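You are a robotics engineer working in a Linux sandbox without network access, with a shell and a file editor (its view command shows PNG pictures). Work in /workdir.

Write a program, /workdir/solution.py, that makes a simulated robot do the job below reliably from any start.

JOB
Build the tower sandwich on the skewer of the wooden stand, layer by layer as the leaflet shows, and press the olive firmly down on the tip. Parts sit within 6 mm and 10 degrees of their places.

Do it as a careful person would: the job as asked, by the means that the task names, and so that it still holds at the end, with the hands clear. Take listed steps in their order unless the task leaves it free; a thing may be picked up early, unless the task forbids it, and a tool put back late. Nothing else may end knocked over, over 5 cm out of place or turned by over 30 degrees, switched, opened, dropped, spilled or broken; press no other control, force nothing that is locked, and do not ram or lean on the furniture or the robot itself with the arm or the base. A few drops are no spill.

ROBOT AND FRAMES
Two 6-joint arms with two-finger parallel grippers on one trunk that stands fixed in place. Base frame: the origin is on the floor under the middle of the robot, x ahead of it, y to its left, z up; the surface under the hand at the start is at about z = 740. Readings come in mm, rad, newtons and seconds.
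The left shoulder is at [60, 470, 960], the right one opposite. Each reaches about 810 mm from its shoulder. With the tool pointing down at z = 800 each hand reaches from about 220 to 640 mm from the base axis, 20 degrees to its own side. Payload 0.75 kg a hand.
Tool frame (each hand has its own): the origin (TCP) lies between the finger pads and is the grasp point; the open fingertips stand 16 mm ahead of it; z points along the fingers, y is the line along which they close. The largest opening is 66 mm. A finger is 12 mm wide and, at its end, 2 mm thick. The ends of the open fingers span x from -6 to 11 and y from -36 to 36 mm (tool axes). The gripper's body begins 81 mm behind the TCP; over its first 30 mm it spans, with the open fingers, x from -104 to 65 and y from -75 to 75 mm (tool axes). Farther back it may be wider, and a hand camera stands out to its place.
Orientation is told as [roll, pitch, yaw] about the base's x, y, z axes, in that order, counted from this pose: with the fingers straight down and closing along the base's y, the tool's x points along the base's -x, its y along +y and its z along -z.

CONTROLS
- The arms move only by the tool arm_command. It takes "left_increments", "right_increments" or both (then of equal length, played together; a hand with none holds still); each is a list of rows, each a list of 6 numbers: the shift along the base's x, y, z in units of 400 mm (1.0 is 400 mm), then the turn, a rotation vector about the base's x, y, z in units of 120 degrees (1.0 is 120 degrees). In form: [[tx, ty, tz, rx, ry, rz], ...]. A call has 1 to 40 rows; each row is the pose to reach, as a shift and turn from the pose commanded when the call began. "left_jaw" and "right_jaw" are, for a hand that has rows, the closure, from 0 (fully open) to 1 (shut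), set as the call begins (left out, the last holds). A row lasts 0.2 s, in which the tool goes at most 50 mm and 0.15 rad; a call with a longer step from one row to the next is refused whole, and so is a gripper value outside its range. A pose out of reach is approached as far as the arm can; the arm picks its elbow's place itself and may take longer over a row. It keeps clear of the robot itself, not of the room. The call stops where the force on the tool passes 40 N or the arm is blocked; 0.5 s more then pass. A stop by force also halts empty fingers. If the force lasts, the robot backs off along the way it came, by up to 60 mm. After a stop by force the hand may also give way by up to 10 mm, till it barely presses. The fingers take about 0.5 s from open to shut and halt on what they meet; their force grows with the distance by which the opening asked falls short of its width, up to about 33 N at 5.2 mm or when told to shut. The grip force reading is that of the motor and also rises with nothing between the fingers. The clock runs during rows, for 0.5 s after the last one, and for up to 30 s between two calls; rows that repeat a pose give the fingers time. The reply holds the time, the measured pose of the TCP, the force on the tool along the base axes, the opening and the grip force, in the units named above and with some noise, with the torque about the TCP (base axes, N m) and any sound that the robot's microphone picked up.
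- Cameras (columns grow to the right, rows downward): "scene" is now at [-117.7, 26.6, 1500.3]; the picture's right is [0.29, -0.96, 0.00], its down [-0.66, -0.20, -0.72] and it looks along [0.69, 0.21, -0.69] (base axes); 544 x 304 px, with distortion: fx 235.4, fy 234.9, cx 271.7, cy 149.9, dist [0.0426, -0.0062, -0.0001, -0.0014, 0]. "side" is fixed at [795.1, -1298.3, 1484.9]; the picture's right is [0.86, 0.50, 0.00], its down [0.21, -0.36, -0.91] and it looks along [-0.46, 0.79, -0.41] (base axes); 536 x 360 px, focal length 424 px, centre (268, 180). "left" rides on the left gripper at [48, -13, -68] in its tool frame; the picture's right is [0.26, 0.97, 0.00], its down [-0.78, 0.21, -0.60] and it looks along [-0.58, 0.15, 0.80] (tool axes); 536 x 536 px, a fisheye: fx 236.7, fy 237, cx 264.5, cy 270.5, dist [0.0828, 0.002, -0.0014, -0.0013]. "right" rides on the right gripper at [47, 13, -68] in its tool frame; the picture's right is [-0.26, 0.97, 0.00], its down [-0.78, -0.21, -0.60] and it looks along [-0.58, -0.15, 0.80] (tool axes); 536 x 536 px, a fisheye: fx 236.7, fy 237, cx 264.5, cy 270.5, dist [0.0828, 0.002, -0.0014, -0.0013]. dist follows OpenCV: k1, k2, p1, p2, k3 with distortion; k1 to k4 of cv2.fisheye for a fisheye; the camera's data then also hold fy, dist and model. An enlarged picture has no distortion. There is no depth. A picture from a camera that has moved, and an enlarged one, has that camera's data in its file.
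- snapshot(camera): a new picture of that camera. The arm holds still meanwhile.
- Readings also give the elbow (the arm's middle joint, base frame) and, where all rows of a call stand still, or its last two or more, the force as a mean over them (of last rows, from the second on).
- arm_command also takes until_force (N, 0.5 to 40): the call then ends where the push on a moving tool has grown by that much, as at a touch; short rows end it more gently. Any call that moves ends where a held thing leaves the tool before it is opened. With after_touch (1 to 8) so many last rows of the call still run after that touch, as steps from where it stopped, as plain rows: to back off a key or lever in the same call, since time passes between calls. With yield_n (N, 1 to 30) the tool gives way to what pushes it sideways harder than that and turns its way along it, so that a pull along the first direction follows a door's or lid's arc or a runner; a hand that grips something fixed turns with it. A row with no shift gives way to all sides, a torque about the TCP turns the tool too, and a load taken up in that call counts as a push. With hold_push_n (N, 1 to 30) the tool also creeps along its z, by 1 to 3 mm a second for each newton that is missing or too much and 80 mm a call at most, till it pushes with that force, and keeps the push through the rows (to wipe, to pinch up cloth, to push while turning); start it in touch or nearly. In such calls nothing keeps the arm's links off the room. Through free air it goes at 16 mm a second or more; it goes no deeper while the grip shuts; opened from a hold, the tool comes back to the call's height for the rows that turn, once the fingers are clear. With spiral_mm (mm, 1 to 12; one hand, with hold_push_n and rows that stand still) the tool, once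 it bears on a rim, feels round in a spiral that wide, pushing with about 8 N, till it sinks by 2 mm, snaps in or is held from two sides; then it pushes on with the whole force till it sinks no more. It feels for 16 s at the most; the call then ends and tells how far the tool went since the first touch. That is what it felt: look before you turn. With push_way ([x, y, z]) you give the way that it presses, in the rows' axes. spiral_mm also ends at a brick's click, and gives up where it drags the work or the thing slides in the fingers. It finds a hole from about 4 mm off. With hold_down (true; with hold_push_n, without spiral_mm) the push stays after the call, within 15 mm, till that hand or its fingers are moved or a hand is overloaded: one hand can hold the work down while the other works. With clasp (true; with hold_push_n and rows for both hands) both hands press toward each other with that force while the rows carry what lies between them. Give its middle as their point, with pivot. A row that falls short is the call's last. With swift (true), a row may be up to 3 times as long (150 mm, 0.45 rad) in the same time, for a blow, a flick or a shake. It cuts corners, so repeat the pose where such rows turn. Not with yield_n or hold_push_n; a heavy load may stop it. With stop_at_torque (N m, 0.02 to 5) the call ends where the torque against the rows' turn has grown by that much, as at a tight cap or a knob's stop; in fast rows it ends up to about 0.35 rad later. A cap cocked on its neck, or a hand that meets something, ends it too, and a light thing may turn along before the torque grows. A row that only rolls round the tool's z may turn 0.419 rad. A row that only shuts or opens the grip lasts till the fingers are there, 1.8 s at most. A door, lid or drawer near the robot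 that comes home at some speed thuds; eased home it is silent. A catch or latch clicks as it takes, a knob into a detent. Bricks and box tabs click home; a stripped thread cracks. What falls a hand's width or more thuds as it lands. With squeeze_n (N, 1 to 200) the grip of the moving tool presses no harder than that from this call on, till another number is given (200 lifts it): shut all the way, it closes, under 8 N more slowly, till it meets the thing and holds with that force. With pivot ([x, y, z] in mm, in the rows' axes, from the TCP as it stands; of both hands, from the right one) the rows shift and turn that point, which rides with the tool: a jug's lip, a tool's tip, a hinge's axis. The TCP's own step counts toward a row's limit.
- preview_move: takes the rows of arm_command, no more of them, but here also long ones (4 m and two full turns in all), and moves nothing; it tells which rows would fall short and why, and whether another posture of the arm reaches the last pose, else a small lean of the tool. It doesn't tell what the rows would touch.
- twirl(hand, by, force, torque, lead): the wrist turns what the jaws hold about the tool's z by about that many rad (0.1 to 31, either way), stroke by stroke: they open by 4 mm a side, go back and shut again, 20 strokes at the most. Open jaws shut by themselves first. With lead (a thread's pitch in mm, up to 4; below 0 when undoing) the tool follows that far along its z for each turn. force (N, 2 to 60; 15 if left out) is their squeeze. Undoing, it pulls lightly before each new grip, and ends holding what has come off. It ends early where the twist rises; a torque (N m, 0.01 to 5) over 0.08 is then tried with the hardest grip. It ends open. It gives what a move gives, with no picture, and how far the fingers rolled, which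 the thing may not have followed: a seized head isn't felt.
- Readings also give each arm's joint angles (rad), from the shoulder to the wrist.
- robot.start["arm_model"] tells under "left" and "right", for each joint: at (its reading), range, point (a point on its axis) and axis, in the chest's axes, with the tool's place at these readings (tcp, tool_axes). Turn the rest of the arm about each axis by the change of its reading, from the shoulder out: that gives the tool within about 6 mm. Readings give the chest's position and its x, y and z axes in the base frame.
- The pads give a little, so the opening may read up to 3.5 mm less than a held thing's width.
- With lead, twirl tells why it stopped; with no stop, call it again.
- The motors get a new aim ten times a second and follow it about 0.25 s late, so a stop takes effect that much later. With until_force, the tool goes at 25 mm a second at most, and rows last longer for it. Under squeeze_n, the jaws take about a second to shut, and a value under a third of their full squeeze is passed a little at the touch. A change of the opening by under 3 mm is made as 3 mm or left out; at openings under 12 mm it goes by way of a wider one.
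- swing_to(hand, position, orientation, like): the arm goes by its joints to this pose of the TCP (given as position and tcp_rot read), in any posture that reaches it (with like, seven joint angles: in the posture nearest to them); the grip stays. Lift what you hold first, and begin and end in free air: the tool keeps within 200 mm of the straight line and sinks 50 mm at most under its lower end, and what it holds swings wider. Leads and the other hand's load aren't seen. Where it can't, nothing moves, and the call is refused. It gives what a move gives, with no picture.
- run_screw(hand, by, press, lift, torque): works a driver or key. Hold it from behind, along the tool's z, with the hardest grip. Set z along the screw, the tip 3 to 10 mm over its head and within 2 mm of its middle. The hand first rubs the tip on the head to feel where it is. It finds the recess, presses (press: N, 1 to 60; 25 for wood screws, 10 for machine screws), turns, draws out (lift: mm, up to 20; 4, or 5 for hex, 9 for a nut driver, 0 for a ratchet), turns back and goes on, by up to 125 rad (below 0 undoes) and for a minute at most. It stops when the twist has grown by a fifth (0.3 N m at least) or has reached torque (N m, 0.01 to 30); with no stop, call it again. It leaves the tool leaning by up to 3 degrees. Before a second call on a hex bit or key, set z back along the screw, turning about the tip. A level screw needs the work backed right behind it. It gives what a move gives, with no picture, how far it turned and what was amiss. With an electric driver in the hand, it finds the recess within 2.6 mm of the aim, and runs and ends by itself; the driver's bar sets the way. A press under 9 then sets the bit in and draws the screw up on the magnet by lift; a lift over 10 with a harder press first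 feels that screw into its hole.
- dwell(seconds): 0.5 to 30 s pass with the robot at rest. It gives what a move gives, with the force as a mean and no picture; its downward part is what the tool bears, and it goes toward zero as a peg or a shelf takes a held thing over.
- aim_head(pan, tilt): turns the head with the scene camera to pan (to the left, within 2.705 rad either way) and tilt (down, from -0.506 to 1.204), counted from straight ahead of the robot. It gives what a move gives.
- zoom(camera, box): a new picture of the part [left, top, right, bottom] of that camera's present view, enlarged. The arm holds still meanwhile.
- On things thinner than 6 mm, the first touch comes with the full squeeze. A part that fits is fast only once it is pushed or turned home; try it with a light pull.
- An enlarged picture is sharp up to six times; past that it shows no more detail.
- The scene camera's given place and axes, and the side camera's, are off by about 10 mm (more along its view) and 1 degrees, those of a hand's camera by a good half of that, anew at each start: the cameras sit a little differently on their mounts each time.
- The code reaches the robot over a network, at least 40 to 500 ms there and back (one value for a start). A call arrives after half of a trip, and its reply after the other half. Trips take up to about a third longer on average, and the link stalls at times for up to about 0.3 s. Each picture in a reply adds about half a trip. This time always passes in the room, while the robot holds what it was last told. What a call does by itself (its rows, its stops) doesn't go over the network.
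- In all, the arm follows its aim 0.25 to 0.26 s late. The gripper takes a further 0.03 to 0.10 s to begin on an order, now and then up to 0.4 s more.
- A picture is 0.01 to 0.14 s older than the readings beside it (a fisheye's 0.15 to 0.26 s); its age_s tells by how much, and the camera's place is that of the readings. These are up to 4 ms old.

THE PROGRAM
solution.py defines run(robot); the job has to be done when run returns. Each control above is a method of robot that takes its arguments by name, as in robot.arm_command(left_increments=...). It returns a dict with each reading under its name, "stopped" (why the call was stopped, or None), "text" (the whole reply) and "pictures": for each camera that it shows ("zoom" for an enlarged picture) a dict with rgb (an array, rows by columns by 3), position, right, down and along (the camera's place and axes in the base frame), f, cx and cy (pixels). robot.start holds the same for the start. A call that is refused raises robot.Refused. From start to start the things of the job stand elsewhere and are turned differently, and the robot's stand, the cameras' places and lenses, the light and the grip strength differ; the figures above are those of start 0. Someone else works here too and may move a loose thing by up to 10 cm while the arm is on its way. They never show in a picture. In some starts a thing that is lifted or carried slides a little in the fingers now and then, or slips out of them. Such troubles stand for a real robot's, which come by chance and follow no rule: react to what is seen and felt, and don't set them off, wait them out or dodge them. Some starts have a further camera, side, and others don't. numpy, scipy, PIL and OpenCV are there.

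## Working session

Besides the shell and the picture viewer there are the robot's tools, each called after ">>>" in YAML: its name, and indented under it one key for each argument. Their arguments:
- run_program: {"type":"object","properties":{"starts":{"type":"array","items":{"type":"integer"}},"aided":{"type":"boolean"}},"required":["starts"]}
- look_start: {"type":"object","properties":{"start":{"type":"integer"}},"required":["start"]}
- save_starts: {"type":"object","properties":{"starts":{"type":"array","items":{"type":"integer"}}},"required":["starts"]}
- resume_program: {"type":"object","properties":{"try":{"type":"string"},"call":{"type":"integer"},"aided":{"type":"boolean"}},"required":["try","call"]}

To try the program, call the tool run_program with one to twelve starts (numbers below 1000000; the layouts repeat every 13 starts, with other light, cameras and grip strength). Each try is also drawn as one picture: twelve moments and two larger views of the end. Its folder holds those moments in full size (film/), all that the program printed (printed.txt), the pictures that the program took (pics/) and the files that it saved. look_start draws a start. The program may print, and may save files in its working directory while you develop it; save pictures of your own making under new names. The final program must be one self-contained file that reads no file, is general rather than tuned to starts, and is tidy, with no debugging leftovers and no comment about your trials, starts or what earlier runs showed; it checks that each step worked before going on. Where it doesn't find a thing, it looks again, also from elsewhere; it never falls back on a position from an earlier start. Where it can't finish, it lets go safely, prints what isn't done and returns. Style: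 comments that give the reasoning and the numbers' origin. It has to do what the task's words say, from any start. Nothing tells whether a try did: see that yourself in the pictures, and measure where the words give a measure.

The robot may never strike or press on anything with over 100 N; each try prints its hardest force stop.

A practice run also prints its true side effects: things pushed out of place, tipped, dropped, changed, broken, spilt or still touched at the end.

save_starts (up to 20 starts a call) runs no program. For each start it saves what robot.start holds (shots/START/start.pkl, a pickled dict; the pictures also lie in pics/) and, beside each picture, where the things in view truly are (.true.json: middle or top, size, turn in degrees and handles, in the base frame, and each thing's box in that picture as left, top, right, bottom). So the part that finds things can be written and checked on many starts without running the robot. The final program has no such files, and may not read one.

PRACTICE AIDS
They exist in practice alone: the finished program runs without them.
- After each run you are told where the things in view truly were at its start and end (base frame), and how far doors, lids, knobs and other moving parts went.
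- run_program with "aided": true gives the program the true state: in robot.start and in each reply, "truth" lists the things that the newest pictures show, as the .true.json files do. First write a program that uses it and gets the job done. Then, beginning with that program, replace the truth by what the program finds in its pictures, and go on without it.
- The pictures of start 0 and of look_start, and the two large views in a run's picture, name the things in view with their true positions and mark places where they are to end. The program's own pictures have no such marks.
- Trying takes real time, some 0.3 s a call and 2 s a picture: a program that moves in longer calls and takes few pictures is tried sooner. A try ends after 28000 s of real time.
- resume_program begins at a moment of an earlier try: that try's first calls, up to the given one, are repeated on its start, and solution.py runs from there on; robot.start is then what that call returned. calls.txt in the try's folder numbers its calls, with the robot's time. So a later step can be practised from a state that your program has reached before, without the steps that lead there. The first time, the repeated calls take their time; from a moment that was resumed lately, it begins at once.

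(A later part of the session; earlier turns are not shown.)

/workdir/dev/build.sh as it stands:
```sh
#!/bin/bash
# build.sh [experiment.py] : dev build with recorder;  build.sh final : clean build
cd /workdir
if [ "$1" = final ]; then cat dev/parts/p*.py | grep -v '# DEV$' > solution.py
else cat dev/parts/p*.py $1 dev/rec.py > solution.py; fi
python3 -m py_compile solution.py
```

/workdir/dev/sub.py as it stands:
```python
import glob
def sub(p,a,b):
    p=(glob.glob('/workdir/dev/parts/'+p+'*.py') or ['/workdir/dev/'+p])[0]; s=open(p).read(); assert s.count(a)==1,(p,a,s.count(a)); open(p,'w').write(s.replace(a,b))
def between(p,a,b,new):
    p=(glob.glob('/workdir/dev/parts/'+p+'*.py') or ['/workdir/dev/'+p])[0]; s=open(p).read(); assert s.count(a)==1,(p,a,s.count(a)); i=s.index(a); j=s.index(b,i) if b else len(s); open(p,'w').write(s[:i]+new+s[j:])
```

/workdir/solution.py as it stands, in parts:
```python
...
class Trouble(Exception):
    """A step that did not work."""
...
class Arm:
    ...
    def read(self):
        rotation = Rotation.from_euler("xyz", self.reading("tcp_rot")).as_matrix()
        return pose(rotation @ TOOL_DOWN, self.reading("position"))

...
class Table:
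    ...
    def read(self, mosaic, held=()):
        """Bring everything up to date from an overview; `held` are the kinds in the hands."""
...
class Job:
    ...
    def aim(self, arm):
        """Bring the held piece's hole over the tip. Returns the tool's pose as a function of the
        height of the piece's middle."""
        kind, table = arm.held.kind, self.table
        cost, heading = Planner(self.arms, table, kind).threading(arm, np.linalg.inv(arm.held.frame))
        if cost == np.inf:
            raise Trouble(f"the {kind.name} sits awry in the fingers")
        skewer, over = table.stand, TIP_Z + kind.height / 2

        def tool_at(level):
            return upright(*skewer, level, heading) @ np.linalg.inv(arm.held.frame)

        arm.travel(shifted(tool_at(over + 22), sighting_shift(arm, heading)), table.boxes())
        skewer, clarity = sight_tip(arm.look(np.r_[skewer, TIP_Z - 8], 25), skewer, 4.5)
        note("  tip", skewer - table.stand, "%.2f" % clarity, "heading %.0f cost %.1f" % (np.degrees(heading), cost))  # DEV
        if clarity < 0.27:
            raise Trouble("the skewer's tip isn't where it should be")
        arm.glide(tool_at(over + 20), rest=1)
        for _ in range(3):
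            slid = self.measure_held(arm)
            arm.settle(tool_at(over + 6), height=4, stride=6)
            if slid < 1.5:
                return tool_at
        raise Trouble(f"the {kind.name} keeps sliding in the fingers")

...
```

```bash
cd /workdir; cat dev/parts/p8* dev/parts/p9*
```

```text
# ---------------------------------------------------------------- what is where

def upright(x, y, z, heading=0.0):
    return pose(turn(2, heading), (x, y, z))


def heading_of(frame):
    return np.arctan2(frame[1, 0], frame[0, 0])


def cover(picture, piece, scale=1.0):
    """Mask of a piece in a picture, made smaller or larger about its middle."""
    return silhouette(picture, piece.middle + scale * (piece.surface - piece.middle))


class Table:
    """What is known of the things on the table."""

    def __init__(self):
        self.stand = None  # x, y of the skewer
        self.grain = 0.0  # heading of the stand's wood grain, to which the squares are laid
        self.board = None
        self.leaflet = []
        self.pieces = []  # those that lie about
        self.held = Counter()  # the kinds that were in the hands at the last overview
        self.built = 0  # how many layers are on the skewer
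        self.view = None  # the last overview in which everything was accounted for

    def layer(self, number):
        """A layer of the recipe in its place."""
        kind = RECIPE[number]
        return Piece(kind, upright(*self.stand, UNDERSIDES[number] + kind.height / 2, self.grain))

    def grown(self, built):
        """The table as it will be with so many layers."""
        later = copy(self)
        later.built = built
        return later

    def missing(self):
        return Counter(RECIPE[self.built:]) - Counter(piece.kind for piece in self.pieces) - self.held

    def tower(self):
        """Posts for the stand's disc and for each layer, however that is turned."""
        return [post(*self.stand, PLATE.width / 2, PLATE_TOP)] + [
            post(*self.stand, np.linalg.norm(vertices(kind)[:, :2], axis=1).max(), foot + kind.height)
            for kind, foot in zip(RECIPE[:self.built], UNDERSIDES)]

    def loose(self, without=None):
        return self.leaflet + [box_around(piece) for piece in self.pieces if piece is not without]

    def supports(self):
        """What a piece can lie or lean on: table, board, the stand's disc, and other pieces."""
        return ([Box(0, 0, 0, 2000, 2000, 0, TABLE_Z), self.board, self.tower()[0]]
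                + [box_around(piece) for piece in self.pieces if piece.tilt < 0.15])

    def things(self, without=None):
        # The skewer counts thicker than it is, as a knock at its tip would topple the stand.
        return self.loose(without) + self.tower() + [post(*self.stand, 7, TIP_Z + 5)]

    def boxes(self):
        return [self.board] + self.things()

    def wide_berth(self):
        """The boxes for a long round without an overview, in which the stand may be moved."""
        return self.boxes() + [post(*self.stand, 100, TIP_Z)]

    def shades(self, picture):
        """Masks of the stand's disc and of the layers in a picture, with 2 mm to spare."""
        posts = self.tower()
        masks = [silhouette(picture, np.r_[ring(box.corner + 2, foot)[0], ring(box.corner + 2, box.top + 2)[0]]
                            + [*self.stand, 0]) for box, foot in zip(posts, [BOARD_Z, *UNDERSIDES])]
        return masks[0], np.any([masks[0] & False] + masks[1:], axis=0)

    def find_stand(self, mosaic):
        """The stand's disc is by far the broadest patch of colour."""
        depth = ndimage.distance_transform_edt(ndimage.binary_fill_holes(mosaic.vivid))
        if depth.max() < 55:
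            raise Trouble("the stand isn't to be seen")
        deepest = np.unravel_index(depth.argmax(), depth.shape)[::-1]
        middle = mosaic.on_level(deepest, PLATE_TOP - PLATE.height / 2)[0]
        near = silhouette(mosaic, ring(PLATE.width / 2 + 22)[0] + middle)
        disc = max(find_blobs(mosaic, mosaic.vivid & near), key=lambda blob: blob.area)
        self.stand = fit_pose(PLATE, upright(*middle), [Outline(disc, middle)],
                              [20, 20, 0.1, 1e-3, 1e-3, 1e-3])[0][:2, 3]

    def count_layers(self, mosaic, changed):
        """The next layer has arrived if such a piece has left the table, and the layer's place
        has changed to its colour."""
        self.built = min(self.built, len(RECIPE) - 1)  # the olive alone can come off again
        layer = self.layer(self.built)
        patch = Blob(mosaic, np.s_[0:, 0:], cover(mosaic, layer, 0.75))
        note("  grown?", "%.2f %.1f" % (changed[patch.mask].mean(), patch.colour_cost(layer.kind, mosaic.white)), patch.hsv / [1, 1, mosaic.white])  # DEV
        if (self.missing()[layer.kind] and changed[patch.mask].mean() > 0.6
                and patch.colour_cost(layer.kind, mosaic.white) < 15):
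            self.built += 1

    def not_wood(self, picture):
        """Mask of what lies on the stand's disc. Gloss and shadow leave the wood's hue within
        3 degrees; toast, the most alike of what the tower can hide, is 7 degrees from it."""
        disc, layers = self.shades(picture)
        wood = disc & ~layers & picture.vivid
        hue = Blob(picture, np.s_[0:, 0:], wood).hsv[0] if wood.any() else 0
        return ndimage.binary_opening(disc & (picture.hue_apart(hue) > 4), np.ones((5, 5)))

    def add_pieces(self, picture, least, strange):
        """Find the missing pieces among the patches of colour that no known thing explains.
        What is `strange` on a known thing is a piece that has fallen on it."""
        known, layers = self.shades(picture)
        for piece in self.pieces:
            known |= cover(picture, piece, 1.15)
        blobs = []
        for blob in find_blobs(picture, picture.vivid & ~layers & (~known | strange), least):
            spot = picture.on_level(blob.middle, TABLE_Z)[0]
            if (WORK_X[0] < spot[0] < WORK_X[1] and WORK_Y[0] < spot[1] < WORK_Y[1]
                    and not (self.leaflet and sideways(self.leaflet[:1], spot)[0] < 0)):
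                blobs.append(blob)
        found = identify(blobs, list(self.missing().elements()), picture.white, self.supports())
        if len(found) < 5: [note("  found", str(p), "tilt %.2f" % p.tilt) for p in found]  # DEV
        self.pieces += found

    def read(self, mosaic, held=()):
        """Bring everything up to date from an overview; `held` are the kinds in the hands."""
        before = self.stand
        self.find_stand(mosaic)
        if before is None:
            self.board = find_board(mosaic, self.stand)
            self.leaflet = find_leaflet(mosaic, find_blobs(mosaic, least=200))
            self.view = mosaic
        disc, layers = self.shades(mosaic)
        if before is None or np.linalg.norm(self.stand - before) > 3:
            self.grain = grain_of(mosaic, self.stand, layers)
        changed = mosaic.changes(self.view)
        bared = changed & self.view.vivid & ~mosaic.vivid

        def has_gone(piece):  # what the tower hides is taken to lie where it was last seen
            patch = cover(mosaic, piece) & ~disc & ~layers
            return max(changed[patch].sum() / 0.6, bared[patch].sum() / 0.1) > patch.sum() + 20

        self.held = Counter(held)
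        self.pieces = [piece for piece in self.pieces if not has_gone(piece)]
        self.count_layers(mosaic, changed)
        self.add_pieces(mosaic, 200, ndimage.binary_opening(changed, np.ones((5, 5))))
        if not self.missing() and self.built < len(RECIPE):
            self.view = mosaic
        note("table", self.built, self.stand, "%.1f" % np.degrees(self.grain), len(self.pieces), [k.name for k in self.missing().elements()])  # DEV


# ---------------------------------------------------------------- planning

# Setting a piece down and taking it again is worth a skew of 0.2 rad or a gap of only 2 mm.
DETOUR = 6


def cheapest(entries):
    return min(entries, key=lambda entry: entry.cost, default=NO_GRIP)


def sighting_shift(arm, heading):
    """With the piece so far aside, the hand camera sees the tip past it and the fingers."""
    return turn(2, heading) @ np.array([60, 45 * arm.sign, 0])


def carrying_grips(arms, piece, table):
    """For each arm and lean, the best grip with which a piece can be moved."""
    leans = CARRYING_LEANS + FLAT_LEANS * is_stout(piece.kind)
    return (cheapest(grips_on(arm, piece, lean, table, relay=True)) for lean in leans for arm in arms)


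def hemmed_in(arms, table):
    """The pieces that the growing tower would make much harder to grip, or impossible."""
    for piece in table.pieces:
        later = table.grown(max(n for n, kind in enumerate(RECIPE) if kind is piece.kind))
        later.pieces = []
        if all(grip.cost > DETOUR for grip in carrying_grips(arms, piece, later)):
            now, then = (cheapest(carrying_grips(arms, piece, t)).cost for t in (table, later))
            if then > now + 3:
                yield piece


class Planner:
    """Plans the way of a piece onto the skewer, with the tower as it will be at that kind's turn."""

    def __init__(self, arms, table, kind):
        self.arms, self.kind, self.now = arms, kind, table
        self.table = table.grown(RECIPE.index(kind, table.built))

    def release_level(self, hand):
        """Height of the piece's middle when it is let go: just over the layer below, which the
        fingertips are not to touch either."""
        fingertips = place(hand, FINGERTIP)[:, 2].min()
        return UNDERSIDES[self.table.built] + max(self.kind.height / 2 + 1, 3 - fingertips)

    def threading(self, arm, hand):
        """Cost and heading of the best way down the skewer, for a hand placed so on the piece."""
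        table, kind = self.table, self.kind
        headings = np.radians(np.arange(-180, 180, 2.0))
        if is_square(kind):  # the leaflet shows the squares' sides in line
            askew = (headings - table.grain + np.pi / 4) % (np.pi / 2) - np.pi / 4
            in_line = np.abs(askew) < 0.07  # 4 of the 10 degrees that are allowed
            headings, handicaps = headings[in_line], (askew[in_line] / 0.03) ** 2
        else:
            headings, handicaps = headings[::2], 0
        levels = np.linspace(TIP_Z + 22 + kind.height / 2, self.release_level(hand), 10)
        paths = pose(turn(2, headings[:, None] + 0 * levels), np.c_[[table.stand] * 10, levels]) @ hand
        aside = pose(paths[:, 0, :3, :3], paths[:, 0, :3, 3] + sighting_shift(arm, headings))
        paths = np.concatenate([aside[:, None], paths, paths[:, -1:] @ pose(position=-45 * UP)], axis=1)
        costs = handicaps + path_costs(arm, paths, [table.board] + table.tower(),
                                       table.loose() + [post(*table.stand, 2.5, TIP_Z)], opening_for(kind))
        return costs.min(), headings[np.argmin(costs)]

    @cached_property
    def ways(self):
        """The arms and leans with which the piece can be threaded, and their costs."""
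        costs = {(arm, lean): self.threading(arm, hand_on(self.kind, lean))[0]
                 for arm in self.arms for lean in THREADING_LEANS + FLAT_LEANS * is_stout(self.kind)}
        return {way: cost for way, cost in costs.items() if cost < np.inf}

    def staging(self, arm, hand, without=None):
        """Cost and pose of the best free spot on the board on which this hand can set the piece
        down level, and from which it can then be threaded."""
        kind, board, things = self.kind, self.table.board, self.table.things(without)
        ranked = sorted(self.ways, key=lambda way: -self.ways[way] - 4 * abs(way[1] - BEST_LEAN))
        takers = dict(ranked)  # each arm with its best lean
        spots = np.stack(np.meshgrid(np.arange(-board.half_x, board.half_x, 25) + board.x,
                                     np.arange(-300, 500, 25), [BOARD_Z + kind.height / 2]), -1).reshape(-1, 3)
        room = np.minimum(sideways(things, spots).min(axis=1), -sideways([board], spots)[:, 0] + 10)
        room -= 0.7 * kind.width
        headings = np.arange(36) * np.pi / 18
        # A square can be taken again by any of its sides, a round piece anyhow.
        alike = 9 if is_square(kind) else 1
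        best = (np.inf, None)
        near = np.linalg.norm(spots[:, :2] - [400, self.table.stand[1]], axis=1)
        for index in [i for i in np.argsort(near - 6 * np.minimum(room, 25)) if room[i] > 6][:60]:
            frames = pose(turn(2, headings), spots[index])
            costs = reach_costs(arm, kind, frames @ hand, [board], things)
            if costs.min() < best[0]:
                taking = np.min([reach_costs(taker, kind, frames @ hand_on(kind, lean), [board], things)
                                 for taker, lean in takers.items()] + [np.full(36, 100)], axis=0)
                costs += np.tile(taking.reshape(-1, alike).min(axis=0), 36 // alike)
                costs += max(25 - room[index], 0) / 10
                if costs.min() < best[0]:
                    best = (costs.min(), frames[np.argmin(costs)])
            if best[0] < 0.5:
                break
        return best

    def direct(self, pieces):
        """The best grip with which one of these pieces can be taken straight to the skewer."""
        return cheapest(grip._replace(cost=grip.cost + cost) for (arm, lean), cost in self.ways.items()
                        for piece in pieces for grip in grips_on(arm, piece, lean, self.now))

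    def relay(self, pieces, best=NO_GRIP):
        """The best grip with which one of them can be moved to a better spot, if it beats `best`."""
        grips = [grip for piece in pieces for grip in carrying_grips(self.arms, piece, self.now)]
        for grip in sorted(grips, key=lambda grip: grip.cost):
            if grip.cost + DETOUR < best.cost:
                cost = self.staging(grip.arm, hand_on(self.kind, grip.lean), grip.piece)[0]
                best = cheapest([best, grip._replace(cost=grip.cost + DETOUR + cost)])
        return best
```

```bash
cd /workdir; cp -r dev/parts dev/parts_c7; cat > /tmp/e1.py <<'EOF'
exec(open('dev/sub.py').read())
sub('pa', '''        if clarity < 0.27:
            raise Trouble("the skewer's tip isn't where it should be")
''', '''        if clarity < 0.27:  # what chance edges reach
            raise Trouble("the skewer's tip isn't where it should be")
        # The overview has the tip to 2 mm, so a faint sighting only counts in part.
        skewer = table.stand + (skewer - table.stand) * min((clarity - 0.2) / 0.25, 1)
''')
EOF
python3 /tmp/e1.py; dev/build.sh; grep -n "faint sighting" -B6 -A4 solution.py; cat dev/stats.py; cat dev/brief.sh
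```

```text
1918-
1919-        arm.travel(shifted(tool_at(over + 22), sighting_shift(arm, heading)), table.boxes())
1920-        skewer, clarity = sight_tip(arm.look(np.r_[skewer, TIP_Z - 8], 25), skewer, 4.5)
1921-        note("  tip", skewer - table.stand, "%.2f" % clarity, "heading %.0f cost %.1f" % (np.degrees(heading), cost))  # DEV
1922-        if clarity < 0.27:  # what chance edges reach
1923-            raise Trouble("the skewer's tip isn't where it should be")
1924:        # The overview has the tip to 2 mm, so a faint sighting only counts in part.
1925-        skewer = table.stand + (skewer - table.stand) * min((clarity - 0.2) / 0.25, 1)
1926-        arm.glide(tool_at(over + 20), rest=1)
1927-        for _ in range(3):
1928-            slid = self.measure_held(arm)
import sys,re,glob,numpy as np
np.set_printoptions(precision=2,suppress=True,linewidth=200)
F=r'-?\d+\.?\d*(?:e-?\d+)?'
for run in sorted(sum((glob.glob('/workdir/runs/'+a+'*') for a in sys.argv[1:]),[])):
    rows={}
    L=open(run+'/log.txt').read().split('\n')
    for l in L:
        m=re.match(r' *(\d+) +(locate|both|held|tip|through|down|at grip|grown\?|agreeing|press)(.*)',l)
        if m: rows.setdefault(m[2],[]).append([int(m[1])]+[float(x) for x in re.findall(F,m[3])])
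    def worst(k,f,lo=False):
        v=[(f(r),r[0]) for r in rows.get(k,[])]; 
        if not v: return '-'
        v.sort(reverse=not lo); return '%.2f@%d'%v[0]
    n=np.linalg.norm
    g=[r for r in rows['grown?'] if r[1]>0.6]
    print(run.split('/')[-1],'agree',[int(x) for r in rows['agreeing'] for x in r[1:]],'loc off',worst('locate',lambda r:n(r[1:4])),'misfit',worst('both',lambda r:r[7]),
      'grip',worst('at grip',lambda r:n(r[1:4])),'held',worst('held',lambda r:r[3],1),'slid',worst('held',lambda r:n(r[1:3])),'tip',worst('tip',lambda r:r[3],1),worst('tip',lambda r:n(r[1:3])),
      'thru',worst('through',lambda r:n(r[1:3])),'down',worst('down',lambda r:n(r[1:3])),worst('down',lambda r:abs(r[3])),'grown %.2f %.1f'%(min(r[1] for r in g),max(r[2] for r in g)),'press',len(rows.get('press',[])),'%.0f'%rows['press'][-1][-1] if 'press' in rows else '','relays',sum('RELAY' in l for l in L))
    for l in L:
        if re.search('Trouble|Error|stopped|short|thud|merged',l): print('      ',l[:150])
#!/bin/bash
# brief.sh run : the unusual lines of a log
awk '
/LAYER/ {print; next}
/Trouble|DROP|merged|Error|stopped|short|heard|found|PRESS|press|agreeing|set down/ {print; next}
/ held / {s=$0; gsub(/[\[\]]/," ",s); split(s,a," "); if (a[3]^2+a[4]^2>6 || a[5]<0.55 || a[7]^2>25) print; next}
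/ tip / {s=$0; gsub(/[\[\]]/," ",s); split(s,a," "); if (a[3]^2+a[4]^2>3 || a[5]<0.48) print; next}
/ locate | both / {s=$0; gsub(/[\[\]]/," ",s); split(s,a," "); if (a[3]^2+a[4]^2+a[5]^2>9 || a[9]>1.2) print; next}
/ through | down / {s=$0; gsub(/[\[\]]/," ",s); split(s,a," "); if (a[3]^2+a[4]^2>5 || a[5]^2>20) print; next}
/grown/ {if (($3>0.1 && $3<0.85) || ($3>0.6 && $4>4)) print; next}
/table/ {if ($0 !~ /\[\]/) print; next}
' /workdir/runs/$1/log.txt | cut -c1-170 | if [ "$2" = -l ]; then cat; else awk '/LAYER/ && !/RELAY/ {last=$0; next} {if (last) print last; last=""; print}'; fi
```

>>> run_program:
  starts: [301,302,303,304,305,306,307]

```text
start 301: the program ran to its end; ended at 1272 s after 776 calls; force stops 0; side effects: none; picture: runs/026_start301/film.png
truly, at the start (base frame, mm): wooden skewer stand middle [450.0, 90.0, 874.0], turned -90.0 degrees; large toast square middle [705.0, 395.0, 746.0], turned 20.0 degrees; chicken patty middle [573.0, 150.0, 758.0], turned -103.0 degrees; cheddar square middle [294.0, -53.0, 754.0], turned 129.0 degrees; tomato round middle [535.0, -241.0, 756.0], turned 157.0 degrees; large toast square middle [610.0, 513.0, 758.0], turned 53.0 degrees; omelette square middle [449.0, 230.0, 757.0], turned -114.0 degrees; sausage round middle [611.0, -315.0, 757.0], turned 6.0 degrees; tomato round middle [560.0, -160.0, 756.0], turned -91.0 degrees; medium toast square middle [305.0, 372.0, 758.0], turned -100.0 degrees; cheddar square middle [710.0, -192.0, 744.0], turned 87.0 degrees; sausage round middle [364.0, -219.0, 757.0], turned -100.0 degrees; cucumber round middle [419.0, -307.0, 756.0], turned -5.0 degrees; medium toast square middle [475.0, 419.0, 758.0], turned -43.0 degrees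; cucumber round middle [375.0, -160.0, 756.0], turned -86.0 degrees; small toast square middle [314.0, 16.0, 758.0], turned -128.0 degrees
truly, at the end (base frame, mm): wooden skewer stand middle [450.0, 90.0, 874.0], turned -90.0 degrees; large toast square middle [449.0, 90.0, 821.0], turned 0.0 degrees; chicken patty middle [448.0, 91.0, 791.0], turned -31.0 degrees; cheddar square middle [449.0, 91.0, 802.0], turned -179.0 degrees; tomato round middle [449.0, 90.0, 811.0], turned 147.0 degrees; large toast square middle [449.0, 90.0, 778.0], turned 0.0 degrees; omelette square middle [448.0, 90.0, 833.0], turned -89.0 degrees; sausage round middle [449.0, 90.0, 883.0], turned 31.0 degrees; tomato round middle [450.0, 91.0, 853.0], turned -110.0 degrees; medium toast square middle [449.0, 90.0, 863.0], turned -91.0 degrees; cheddar square middle [449.0, 91.0, 874.0], turned 0.0 degrees; sausage round middle [448.0, 90.0, 843.0], turned -164.0 degrees; cucumber round middle [449.0, 90.0, 893.0], turned -11.0 degrees; medium toast square middle [448.0, 90.0, 904.0], turned -3.0 degrees; cucumber round middle [449.0, 89.0, 914.0], turned 3.0 degrees; small toast square middle [449.0, 90.0, 953.0], turned 90.0 degrees
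All layers are on the skewer, and the olive has snapped home.
real 1071 s {'arm_command': 763, 'aim_head': 0, 'dwell': 0, 'snapshot': 69, 'zoom': 159} cpu 77 MB 404

start 302: the program ran to its end; ended at 1478 s after 789 calls; force stops 0; side effects: none; picture: runs/026_start302/film.png
truly, at the start (base frame, mm): wooden skewer stand middle [450.0, 90.0, 874.0], turned -90.0 degrees; large toast square middle [577.0, 337.0, 758.0], turned 77.0 degrees; chicken patty middle [538.0, 217.0, 758.0], turned 110.0 degrees; cheddar square middle [417.0, -122.0, 756.0], turned 20.0 degrees; tomato round middle [627.0, -171.0, 754.0], turned 88.0 degrees; large toast square middle [507.0, 513.0, 758.0], turned -66.0 degrees; omelette square middle [392.0, 294.0, 757.0], turned 59.0 degrees; sausage round middle [454.0, -263.0, 757.0], turned -123.0 degrees; tomato round middle [554.0, -218.0, 756.0], turned 115.0 degrees; medium toast square middle [306.0, 376.0, 758.0], turned -171.0 degrees; cheddar square middle [542.0, -80.0, 756.0], turned 158.0 degrees; sausage round middle [322.0, -225.0, 757.0], turned 102.0 degrees; cucumber round middle [374.0, -305.0, 756.0], turned 81.0 degrees; medium toast square middle [475.0, 351.0, 758.0], turned -28.0 degrees; cucumber round middle [387.0, -240.0, 756.0], turned -82.0 degrees; small toast square middle [336.0, 115.0, 758.0], turned 12.0 degrees
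truly, at the end (base frame, mm): wooden skewer stand middle [450.0, 90.0, 874.0], turned -90.0 degrees; large toast square middle [449.0, 89.0, 821.0], turned -88.0 degrees; chicken patty middle [448.0, 89.0, 791.0], turned 117.0 degrees; cheddar square middle [449.0, 88.0, 874.0], turned -172.0 degrees; tomato round middle [449.0, 89.0, 853.0], turned 155.0 degrees; large toast square middle [450.0, 90.0, 778.0], turned -90.0 degrees; omelette square middle [448.0, 89.0, 833.0], turned 92.0 degrees; sausage round middle [449.0, 88.0, 883.0], turned 162.0 degrees; tomato round middle [450.0, 89.0, 811.0], turned 111.0 degrees; medium toast square middle [450.0, 91.0, 904.0], turned -93.0 degrees; cheddar square middle [449.0, 90.0, 802.0], turned 2.0 degrees; sausage round middle [449.0, 91.0, 843.0], turned -160.0 degrees; cucumber round middle [450.0, 89.0, 914.0], turned 169.0 degrees; medium toast square middle [450.0, 90.0, 863.0], turned 6.0 degrees; cucumber round middle [449.0, 90.0, 893.0], turned -35.0 degrees; small toast square middle [449.0, 90.0, 953.0], turned 0.0 degrees
All layers are on the skewer, and the olive has snapped home.
real 1190 s {'arm_command': 842, 'aim_head': 1, 'dwell': 1, 'snapshot': 77, 'zoom': 190} cpu 79 MB 394

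start 303: the program ran to its end; ended at 1289 s after 753 calls; force stops 0; side effects: none; picture: runs/026_start303/film.png
truly, at the start (base frame, mm): wooden skewer stand middle [438.0, 41.0, 874.0], turned -91.0 degrees; large toast square middle [677.0, 368.0, 746.0], turned -16.0 degrees; chicken patty middle [568.0, 125.0, 758.0], turned -171.0 degrees; cheddar square middle [291.0, -118.0, 756.0], turned -23.0 degrees; tomato round middle [608.0, -321.0, 754.0], turned 58.0 degrees; large toast square middle [546.0, 339.0, 758.0], turned -113.0 degrees; omelette square middle [468.0, 204.0, 757.0], turned 125.0 degrees; sausage round middle [474.0, -231.0, 757.0], turned -141.0 degrees; tomato round middle [543.0, -211.0, 756.0], turned -92.0 degrees; medium toast square middle [358.0, 284.0, 758.0], turned 104.0 degrees; cheddar square middle [508.0, -113.0, 756.0], turned 87.0 degrees; sausage round middle [430.0, -363.0, 757.0], turned 164.0 degrees; cucumber round middle [357.0, -358.0, 756.0], turned -108.0 degrees; medium toast square middle [345.0, 414.0, 758.0], turned -12.0 degrees; cucumber round middle [383.0, -280.0, 756.0], turned -64.0 degrees; small toast square middle [297.0, 94.0, 758.0], turned -158.0 degrees
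truly, at the end (base frame, mm): wooden skewer stand middle [438.0, 41.0, 874.0], turned -91.0 degrees; large toast square middle [439.0, 40.0, 821.0], turned -89.0 degrees; chicken patty middle [436.0, 43.0, 791.0], turned 143.0 degrees; cheddar square middle [438.0, 40.0, 802.0], turned -91.0 degrees; tomato round middle [439.0, 40.0, 811.0], turned 85.0 degrees; large toast square middle [437.0, 41.0, 778.0], turned 90.0 degrees; omelette square middle [439.0, 41.0, 833.0], turned -180.0 degrees; sausage round middle [439.0, 40.0, 843.0], turned -79.0 degrees; tomato round middle [439.0, 41.0, 853.0], turned -36.0 degrees; medium toast square middle [439.0, 42.0, 863.0], turned -90.0 degrees; cheddar square middle [439.0, 40.0, 874.0], turned 179.0 degrees; sausage round middle [439.0, 40.0, 883.0], turned 59.0 degrees; cucumber round middle [439.0, 41.0, 914.0], turned 118.0 degrees; medium toast square middle [439.0, 40.0, 904.0], turned -91.0 degrees; cucumber round middle [440.0, 41.0, 893.0], turned 175.0 degrees; small toast square middle [439.0, 40.0, 953.0], turned 0.0 degrees
All layers are on the skewer, and the olive has snapped home.
real 1064 s {'arm_command': 753, 'aim_head': 1, 'dwell': 0, 'snapshot': 71, 'zoom': 163} cpu 75 MB 397

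start 304: the program ran to its end; ended at 1334 s after 808 calls; force stops 0; side effects: none; picture: runs/026_start304/film.png
truly, at the start (base frame, mm): wooden skewer stand middle [434.0, 127.0, 874.0], turned 76.0 degrees; large toast square middle [699.0, 515.0, 746.0], turned -79.0 degrees; chicken patty middle [703.0, 405.0, 746.0], turned -83.0 degrees; cheddar square middle [420.0, -51.0, 756.0], turned 157.0 degrees; tomato round middle [601.0, -111.0, 756.0], turned -89.0 degrees; large toast square middle [484.0, 569.0, 758.0], turned -150.0 degrees; omelette square middle [479.0, 292.0, 757.0], turned 7.0 degrees; sausage round middle [457.0, -254.0, 757.0], turned -147.0 degrees; tomato round middle [497.0, -120.0, 756.0], turned 133.0 degrees; medium toast square middle [388.0, 390.0, 758.0], turned -142.0 degrees; cheddar square middle [698.0, -204.0, 744.0], turned 18.0 degrees; sausage round middle [389.0, -258.0, 757.0], turned 11.0 degrees; cucumber round middle [318.0, -230.0, 756.0], turned 106.0 degrees; medium toast square middle [428.0, 470.0, 758.0], turned -106.0 degrees; cucumber round middle [315.0, -138.0, 756.0], turned 156.0 degrees; small toast square middle [314.0, 410.0, 758.0], turned -53.0 degrees
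truly, at the end (base frame, mm): wooden skewer stand middle [434.0, 127.0, 874.0], turned 76.0 degrees; large toast square middle [433.0, 127.0, 821.0], turned 166.0 degrees; chicken patty middle [434.0, 128.0, 791.0], turned -36.0 degrees; cheddar square middle [433.0, 128.0, 802.0], turned 78.0 degrees; tomato round middle [433.0, 128.0, 853.0], turned 106.0 degrees; large toast square middle [432.0, 128.0, 778.0], turned 166.0 degrees; omelette square middle [433.0, 128.0, 833.0], turned -104.0 degrees; sausage round middle [434.0, 127.0, 883.0], turned 136.0 degrees; tomato round middle [433.0, 129.0, 811.0], turned 83.0 degrees; medium toast square middle [434.0, 127.0, 904.0], turned -104.0 degrees; cheddar square middle [434.0, 128.0, 874.0], turned -105.0 degrees; sausage round middle [434.0, 127.0, 843.0], turned 118.0 degrees; cucumber round middle [435.0, 126.0, 914.0], turned 36.0 degrees; medium toast square middle [434.0, 126.0, 863.0], turned -106.0 degrees; cucumber round middle [433.0, 129.0, 893.0], turned -179.0 degrees; small toast square middle [434.0, 127.0, 925.0], turned 76.0 degrees
All layers are on the skewer, and the olive has snapped home.
real 1132 s {'arm_command': 813, 'aim_head': 0, 'dwell': 0, 'snapshot': 69, 'zoom': 153} cpu 94 MB 397

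start 305: the program ran to its end; ended at 1438 s after 754 calls; force stops 0; side effects: none; picture: runs/026_start305/film.png
truly, at the start (base frame, mm): wooden skewer stand middle [450.0, -2.0, 874.0], turned -115.0 degrees; large toast square middle [600.0, 293.0, 758.0], turned -89.0 degrees; chicken patty middle [608.0, 86.0, 758.0], turned -121.0 degrees; cheddar square middle [438.0, -141.0, 756.0], turned -174.0 degrees; tomato round middle [372.0, -368.0, 756.0], turned 56.0 degrees; large toast square middle [625.0, 472.0, 758.0], turned -50.0 degrees; omelette square middle [506.0, 197.0, 757.0], turned -90.0 degrees; sausage round middle [511.0, -356.0, 757.0], turned -128.0 degrees; tomato round middle [628.0, -223.0, 756.0], turned 165.0 degrees; medium toast square middle [505.0, 292.0, 758.0], turned -89.0 degrees; cheddar square middle [748.0, -283.0, 744.0], turned 32.0 degrees; sausage round middle [465.0, -275.0, 757.0], turned 64.0 degrees; cucumber round middle [655.0, -339.0, 756.0], turned 10.0 degrees; medium toast square middle [426.0, 390.0, 758.0], turned -109.0 degrees; cucumber round middle [381.0, -265.0, 756.0], turned 86.0 degrees; small toast square middle [405.0, 236.0, 758.0], turned 133.0 degrees
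truly, at the end (base frame, mm): wooden skewer stand middle [450.0, -2.0, 874.0], turned -115.0 degrees; large toast square middle [451.0, -3.0, 821.0], turned -24.0 degrees; chicken patty middle [450.0, -1.0, 791.0], turned 154.0 degrees; cheddar square middle [450.0, -3.0, 802.0], turned -114.0 degrees; tomato round middle [450.0, -2.0, 811.0], turned -98.0 degrees; large toast square middle [451.0, -2.0, 778.0], turned -115.0 degrees; omelette square middle [450.0, -3.0, 833.0], turned -24.0 degrees; sausage round middle [450.0, -3.0, 883.0], turned -83.0 degrees; tomato round middle [450.0, -2.0, 853.0], turned -161.0 degrees; medium toast square middle [449.0, -1.0, 904.0], turned -25.0 degrees; cheddar square middle [450.0, -3.0, 874.0], turned 65.0 degrees; sausage round middle [450.0, -3.0, 843.0], turned -29.0 degrees; cucumber round middle [449.0, -3.0, 914.0], turned 39.0 degrees; medium toast square middle [451.0, -2.0, 863.0], turned -26.0 degrees; cucumber round middle [450.0, -3.0, 893.0], turned 112.0 degrees; small toast square middle [449.0, -2.0, 925.0], turned -115.0 degrees
All layers are on the skewer, and the olive has snapped home.
real 1145 s {'arm_command': 809, 'aim_head': 1, 'dwell': 1, 'snapshot': 76, 'zoom': 181} cpu 76 MB 397

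start 306: the program ran to its end; ended at 1193 s after 754 calls; force stops 0; side effects: none; picture: runs/026_start306/film.png
truly, at the start (base frame, mm): wooden skewer stand middle [450.0, 90.0, 874.0], turned -90.0 degrees; large toast square middle [560.0, 340.0, 758.0], turned -90.0 degrees; chicken patty middle [586.0, 137.0, 758.0], turned -80.0 degrees; cheddar square middle [309.0, 65.0, 756.0], turned -17.0 degrees; tomato round middle [627.0, -315.0, 754.0], turned 72.0 degrees; large toast square middle [549.0, 493.0, 758.0], turned -87.0 degrees; omelette square middle [400.0, 233.0, 757.0], turned -42.0 degrees; sausage round middle [370.0, -195.0, 757.0], turned 26.0 degrees; tomato round middle [556.0, -184.0, 756.0], turned -137.0 degrees; medium toast square middle [301.0, 431.0, 758.0], turned 35.0 degrees; cheddar square middle [644.0, -204.0, 751.0], turned -75.0 degrees; sausage round middle [557.0, -315.0, 757.0], turned -13.0 degrees; cucumber round middle [436.0, -163.0, 756.0], turned -68.0 degrees; medium toast square middle [460.0, 399.0, 758.0], turned -54.0 degrees; cucumber round middle [331.0, -310.0, 756.0], turned -65.0 degrees; small toast square middle [301.0, 348.0, 758.0], turned -4.0 degrees
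truly, at the end (base frame, mm): wooden skewer stand middle [450.0, 90.0, 874.0], turned -90.0 degrees; large toast square middle [448.0, 90.0, 821.0], turned -88.0 degrees; chicken patty middle [450.0, 91.0, 791.0], turned -132.0 degrees; cheddar square middle [449.0, 91.0, 802.0], turned 2.0 degrees; tomato round middle [449.0, 88.0, 853.0], turned 152.0 degrees; large toast square middle [450.0, 92.0, 778.0], turned 1.0 degrees; omelette square middle [450.0, 89.0, 833.0], turned 91.0 degrees; sausage round middle [449.0, 91.0, 843.0], turned 110.0 degrees; tomato round middle [448.0, 90.0, 811.0], turned -40.0 degrees; medium toast square middle [451.0, 90.0, 863.0], turned -179.0 degrees; cheddar square middle [450.0, 92.0, 874.0], turned -1.0 degrees; sausage round middle [449.0, 91.0, 883.0], turned -65.0 degrees; cucumber round middle [451.0, 89.0, 893.0], turned -33.0 degrees; medium toast square middle [450.0, 89.0, 904.0], turned -89.0 degrees; cucumber round middle [449.0, 89.0, 914.0], turned -118.0 degrees; small toast square middle [449.0, 90.0, 953.0], turned 91.0 degrees
All layers are on the skewer, and the olive has snapped home.
real 1026 s {'arm_command': 737, 'aim_head': 1, 'dwell': 0, 'snapshot': 69, 'zoom': 143} cpu 74 MB 390

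start 307: the program ran to its end; ended at 1346 s after 757 calls; force stops 0; side effects: none; picture: runs/026_start307/film.png
truly, at the start (base frame, mm): wooden skewer stand middle [442.0, 95.0, 874.0], turned 166.0 degrees; large toast square middle [601.0, 332.0, 758.0], turned -90.0 degrees; chicken patty middle [620.0, 197.0, 758.0], turned -179.0 degrees; cheddar square middle [465.0, -167.0, 756.0], turned 30.0 degrees; tomato round middle [651.0, -316.0, 756.0], turned 68.0 degrees; large toast square middle [531.0, 503.0, 758.0], turned -43.0 degrees; omelette square middle [506.0, 238.0, 757.0], turned -91.0 degrees; sausage round middle [505.0, -296.0, 757.0], turned 1.0 degrees; tomato round middle [636.0, -170.0, 756.0], turned -11.0 degrees; medium toast square middle [345.0, 360.0, 758.0], turned 78.0 degrees; cheddar square middle [606.0, 84.0, 756.0], turned 64.0 degrees; sausage round middle [562.0, -189.0, 757.0], turned -75.0 degrees; cucumber round middle [431.0, -257.0, 756.0], turned 0.0 degrees; medium toast square middle [432.0, 519.0, 758.0], turned -93.0 degrees; cucumber round middle [380.0, -318.0, 756.0], turned -138.0 degrees; small toast square middle [345.0, 479.0, 758.0], turned -87.0 degrees
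truly, at the end (base frame, mm): wooden skewer stand middle [442.0, 95.0, 874.0], turned 166.0 degrees; large toast square middle [440.0, 95.0, 821.0], turned -14.0 degrees; chicken patty middle [441.0, 96.0, 791.0], turned -137.0 degrees; cheddar square middle [443.0, 96.0, 802.0], turned 168.0 degrees; tomato round middle [442.0, 96.0, 811.0], turned 52.0 degrees; large toast square middle [441.0, 96.0, 778.0], turned -103.0 degrees; omelette square middle [441.0, 94.0, 833.0], turned -104.0 degrees; sausage round middle [442.0, 97.0, 843.0], turned -30.0 degrees; tomato round middle [442.0, 96.0, 853.0], turned 53.0 degrees; medium toast square middle [442.0, 93.0, 863.0], turned -19.0 degrees; cheddar square middle [443.0, 95.0, 874.0], turned -18.0 degrees; sausage round middle [441.0, 94.0, 883.0], turned -14.0 degrees; cucumber round middle [442.0, 96.0, 914.0], turned -18.0 degrees; medium toast square middle [441.0, 95.0, 904.0], turned -14.0 degrees; cucumber round middle [440.0, 95.0, 893.0], turned -58.0 degrees; small toast square middle [441.0, 96.0, 953.0], turned -104.0 degrees
All layers are on the skewer, and the olive has snapped home.
real 1116 s {'arm_command': 792, 'aim_head': 0, 'dwell': 1, 'snapshot': 75, 'zoom': 171} cpu 74 MB 397
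```

```bash
cd /workdir; python3 dev/stats.py 026; dev/brief.sh 026_start302
```

```text
026_start301 agree [65, 65, 146, 152] loc off 1.54@273 misfit 0.87@484 grip 2.82@456 held 0.54@616 slid 2.73@278 tip 0.44@740 0.76@462 thru 2.72@284 down 1.66@289 2.34@471 grown 0.89 0.6 press 7 13 relays 1
026_start302 agree [70, 60, 155, 127] loc off 1.92@225 misfit 0.84@225 grip 2.87@230 held 0.46@303 slid 2.73@301 tip 0.44@540 0.96@480 thru 1.60@723 down 1.56@610 1.98@405 grown 0.89 0.6 press 9 14 relays 2
026_start303 agree [67, 63, 147, 130] loc off 8.73@611 misfit 0.85@485 grip 2.17@583 held 0.59@274 slid 4.38@274 tip 0.48@433 1.51@210 thru 2.11@467 down 1.73@564 2.30@718 grown 0.89 0.6 press 11 15 relays 0
026_start304 agree [71, 59, 151, 135] loc off 4.96@551 misfit 1.22@670 grip 1.54@470 held 0.59@147 slid 1.95@291 tip 0.52@736 0.97@444 thru 1.62@652 down 2.22@155 1.77@537 grown 0.90 0.6 press 9 13 relays 3
026_start305 agree [75, 51, 170, 114] loc off 2.62@700 misfit 0.78@460 grip 1.73@552 held 0.53@715 slid 2.40@437 tip 0.43@713 1.41@408 thru 1.75@250 down 1.83@629 1.74@417 grown 0.91 0.7 press 8 11 relays 0
        708   [short: row 22 (row 22: the arm is stretched; short by 5.0 mm and 0.122 rad)]
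        709   [short: row 2 (row 2: the arm is stretched; short by 4.0 mm and 0.105 rad)]
026_start306 agree [77, 34, 154, 78] loc off 3.44@709 misfit 1.42@494 grip 1.69@334 held 0.56@664 slid 1.50@627 tip 0.36@688 1.59@181 thru 1.91@692 down 1.58@512 2.10@384 grown 0.82 0.8 press 8 12 relays 0
026_start307 agree [67, 51, 154, 116] loc off 1.82@708 misfit 1.27@469 grip 1.61@563 held 0.51@714 slid 9.48@445 tip 0.44@181 1.14@627 thru 1.83@295 down 1.49@363 2.34@426 grown 0.92 0.6 press 10 16 relays 0
  71 agreeing 70 60
 132 agreeing 155 127
 169 LAYER 2 chicken patty at (536, 219, 759) tilt 0.00 left lean -0.7 cost 0.3 heading 95 
 201 LAYER 3 cheddar at (542, -77, 756) tilt 0.00 right lean -0.7 cost 6.1 heading -111 RELAY
 208   set down at [374.22 -25.   756.5 ] 160
 222   found cheddar at (375, -23, 756) tilt 0.00
 222 LAYER 3 cheddar at (375, -23, 756) tilt 0.00 left lean -0.75 cost 0.2 heading 161 
 225   locate [-0.32 -1.89 -0.01] [-0.  0.  1.] 1.51
 288 LAYER 5 large toast at (575, 339, 758) tilt 0.00 left lean -0.7 cost 0.8 heading -103 
 301   held [-1.2  -2.45] 0.49 swing 0.0 0.00 width 45.8 5.3
 303   held [0.15 0.1 ] 0.46 swing 0.0 0.00 width 45.8 4.8
 306   held [-0.15 -0.2 ] 0.53 swing 0.0 0.00 width 45.8 4.9
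 416 LAYER 9 medium toast at (473, 353, 758) tilt 0.00 left lean -0.75 cost 0.2 heading 62 
 445 LAYER 10 cheddar at (417, -120, 756) tilt 0.00 right lean -0.7 cost 6.1 heading -70 RELAY
 451   set down at [374.22 -25.   756.5 ] 160
 466   found cheddar at (374, -24, 756) tilt 0.00
 466 LAYER 10 cheddar at (374, -24, 756) tilt 0.00 left lean -0.75 cost 0.2 heading 161 
 469   locate [ 0.01 -1.69 -0.02] [-0.  0.  1.] 1.35
 530 LAYER 12 cucumber at (388, -238, 756) tilt 0.00 right lean -0.87 cost 0.7 heading 167 
 540   tip [-0.1   0.05] 0.44 heading -144 cost 0.0
 738 LAYER 19 olive at (580, 75, 765) tilt 0.00 left lean -0.7 cost 0.4 heading 103 
 766 PRESS left 185 -0.08
 770   press [-0.02  0.57  3.51] [1.13, -1.89, 4.82]
 771   press [-0.01 -0.35  0.23] [0.93, -2.23, 4.64]
 772   press [ 0.29 -0.36 -1.55] [1.59, -3.59, 5.38]
 773   press [ 0.49 -0.27 -1.85] [-1.16, 0.24, 6.95]
 774   press [ 0.59 -0.16 -1.95] [-1.55, 1.84, 7.42]
 775   press [ 0.29 -0.37 -1.95] [-0.64, 4.53, 8.37]
 776   press [ 0.29 -0.36 -2.05] [0.2, 1.31, 10.76]
 777   press [ 0.68  0.14 -2.15] [1.57, -4.81, 13.51]
 778   [heard: snap]
 778   press [ 0.69 -0.36 -3.06] [2.56, -3.75, 14.38]
```

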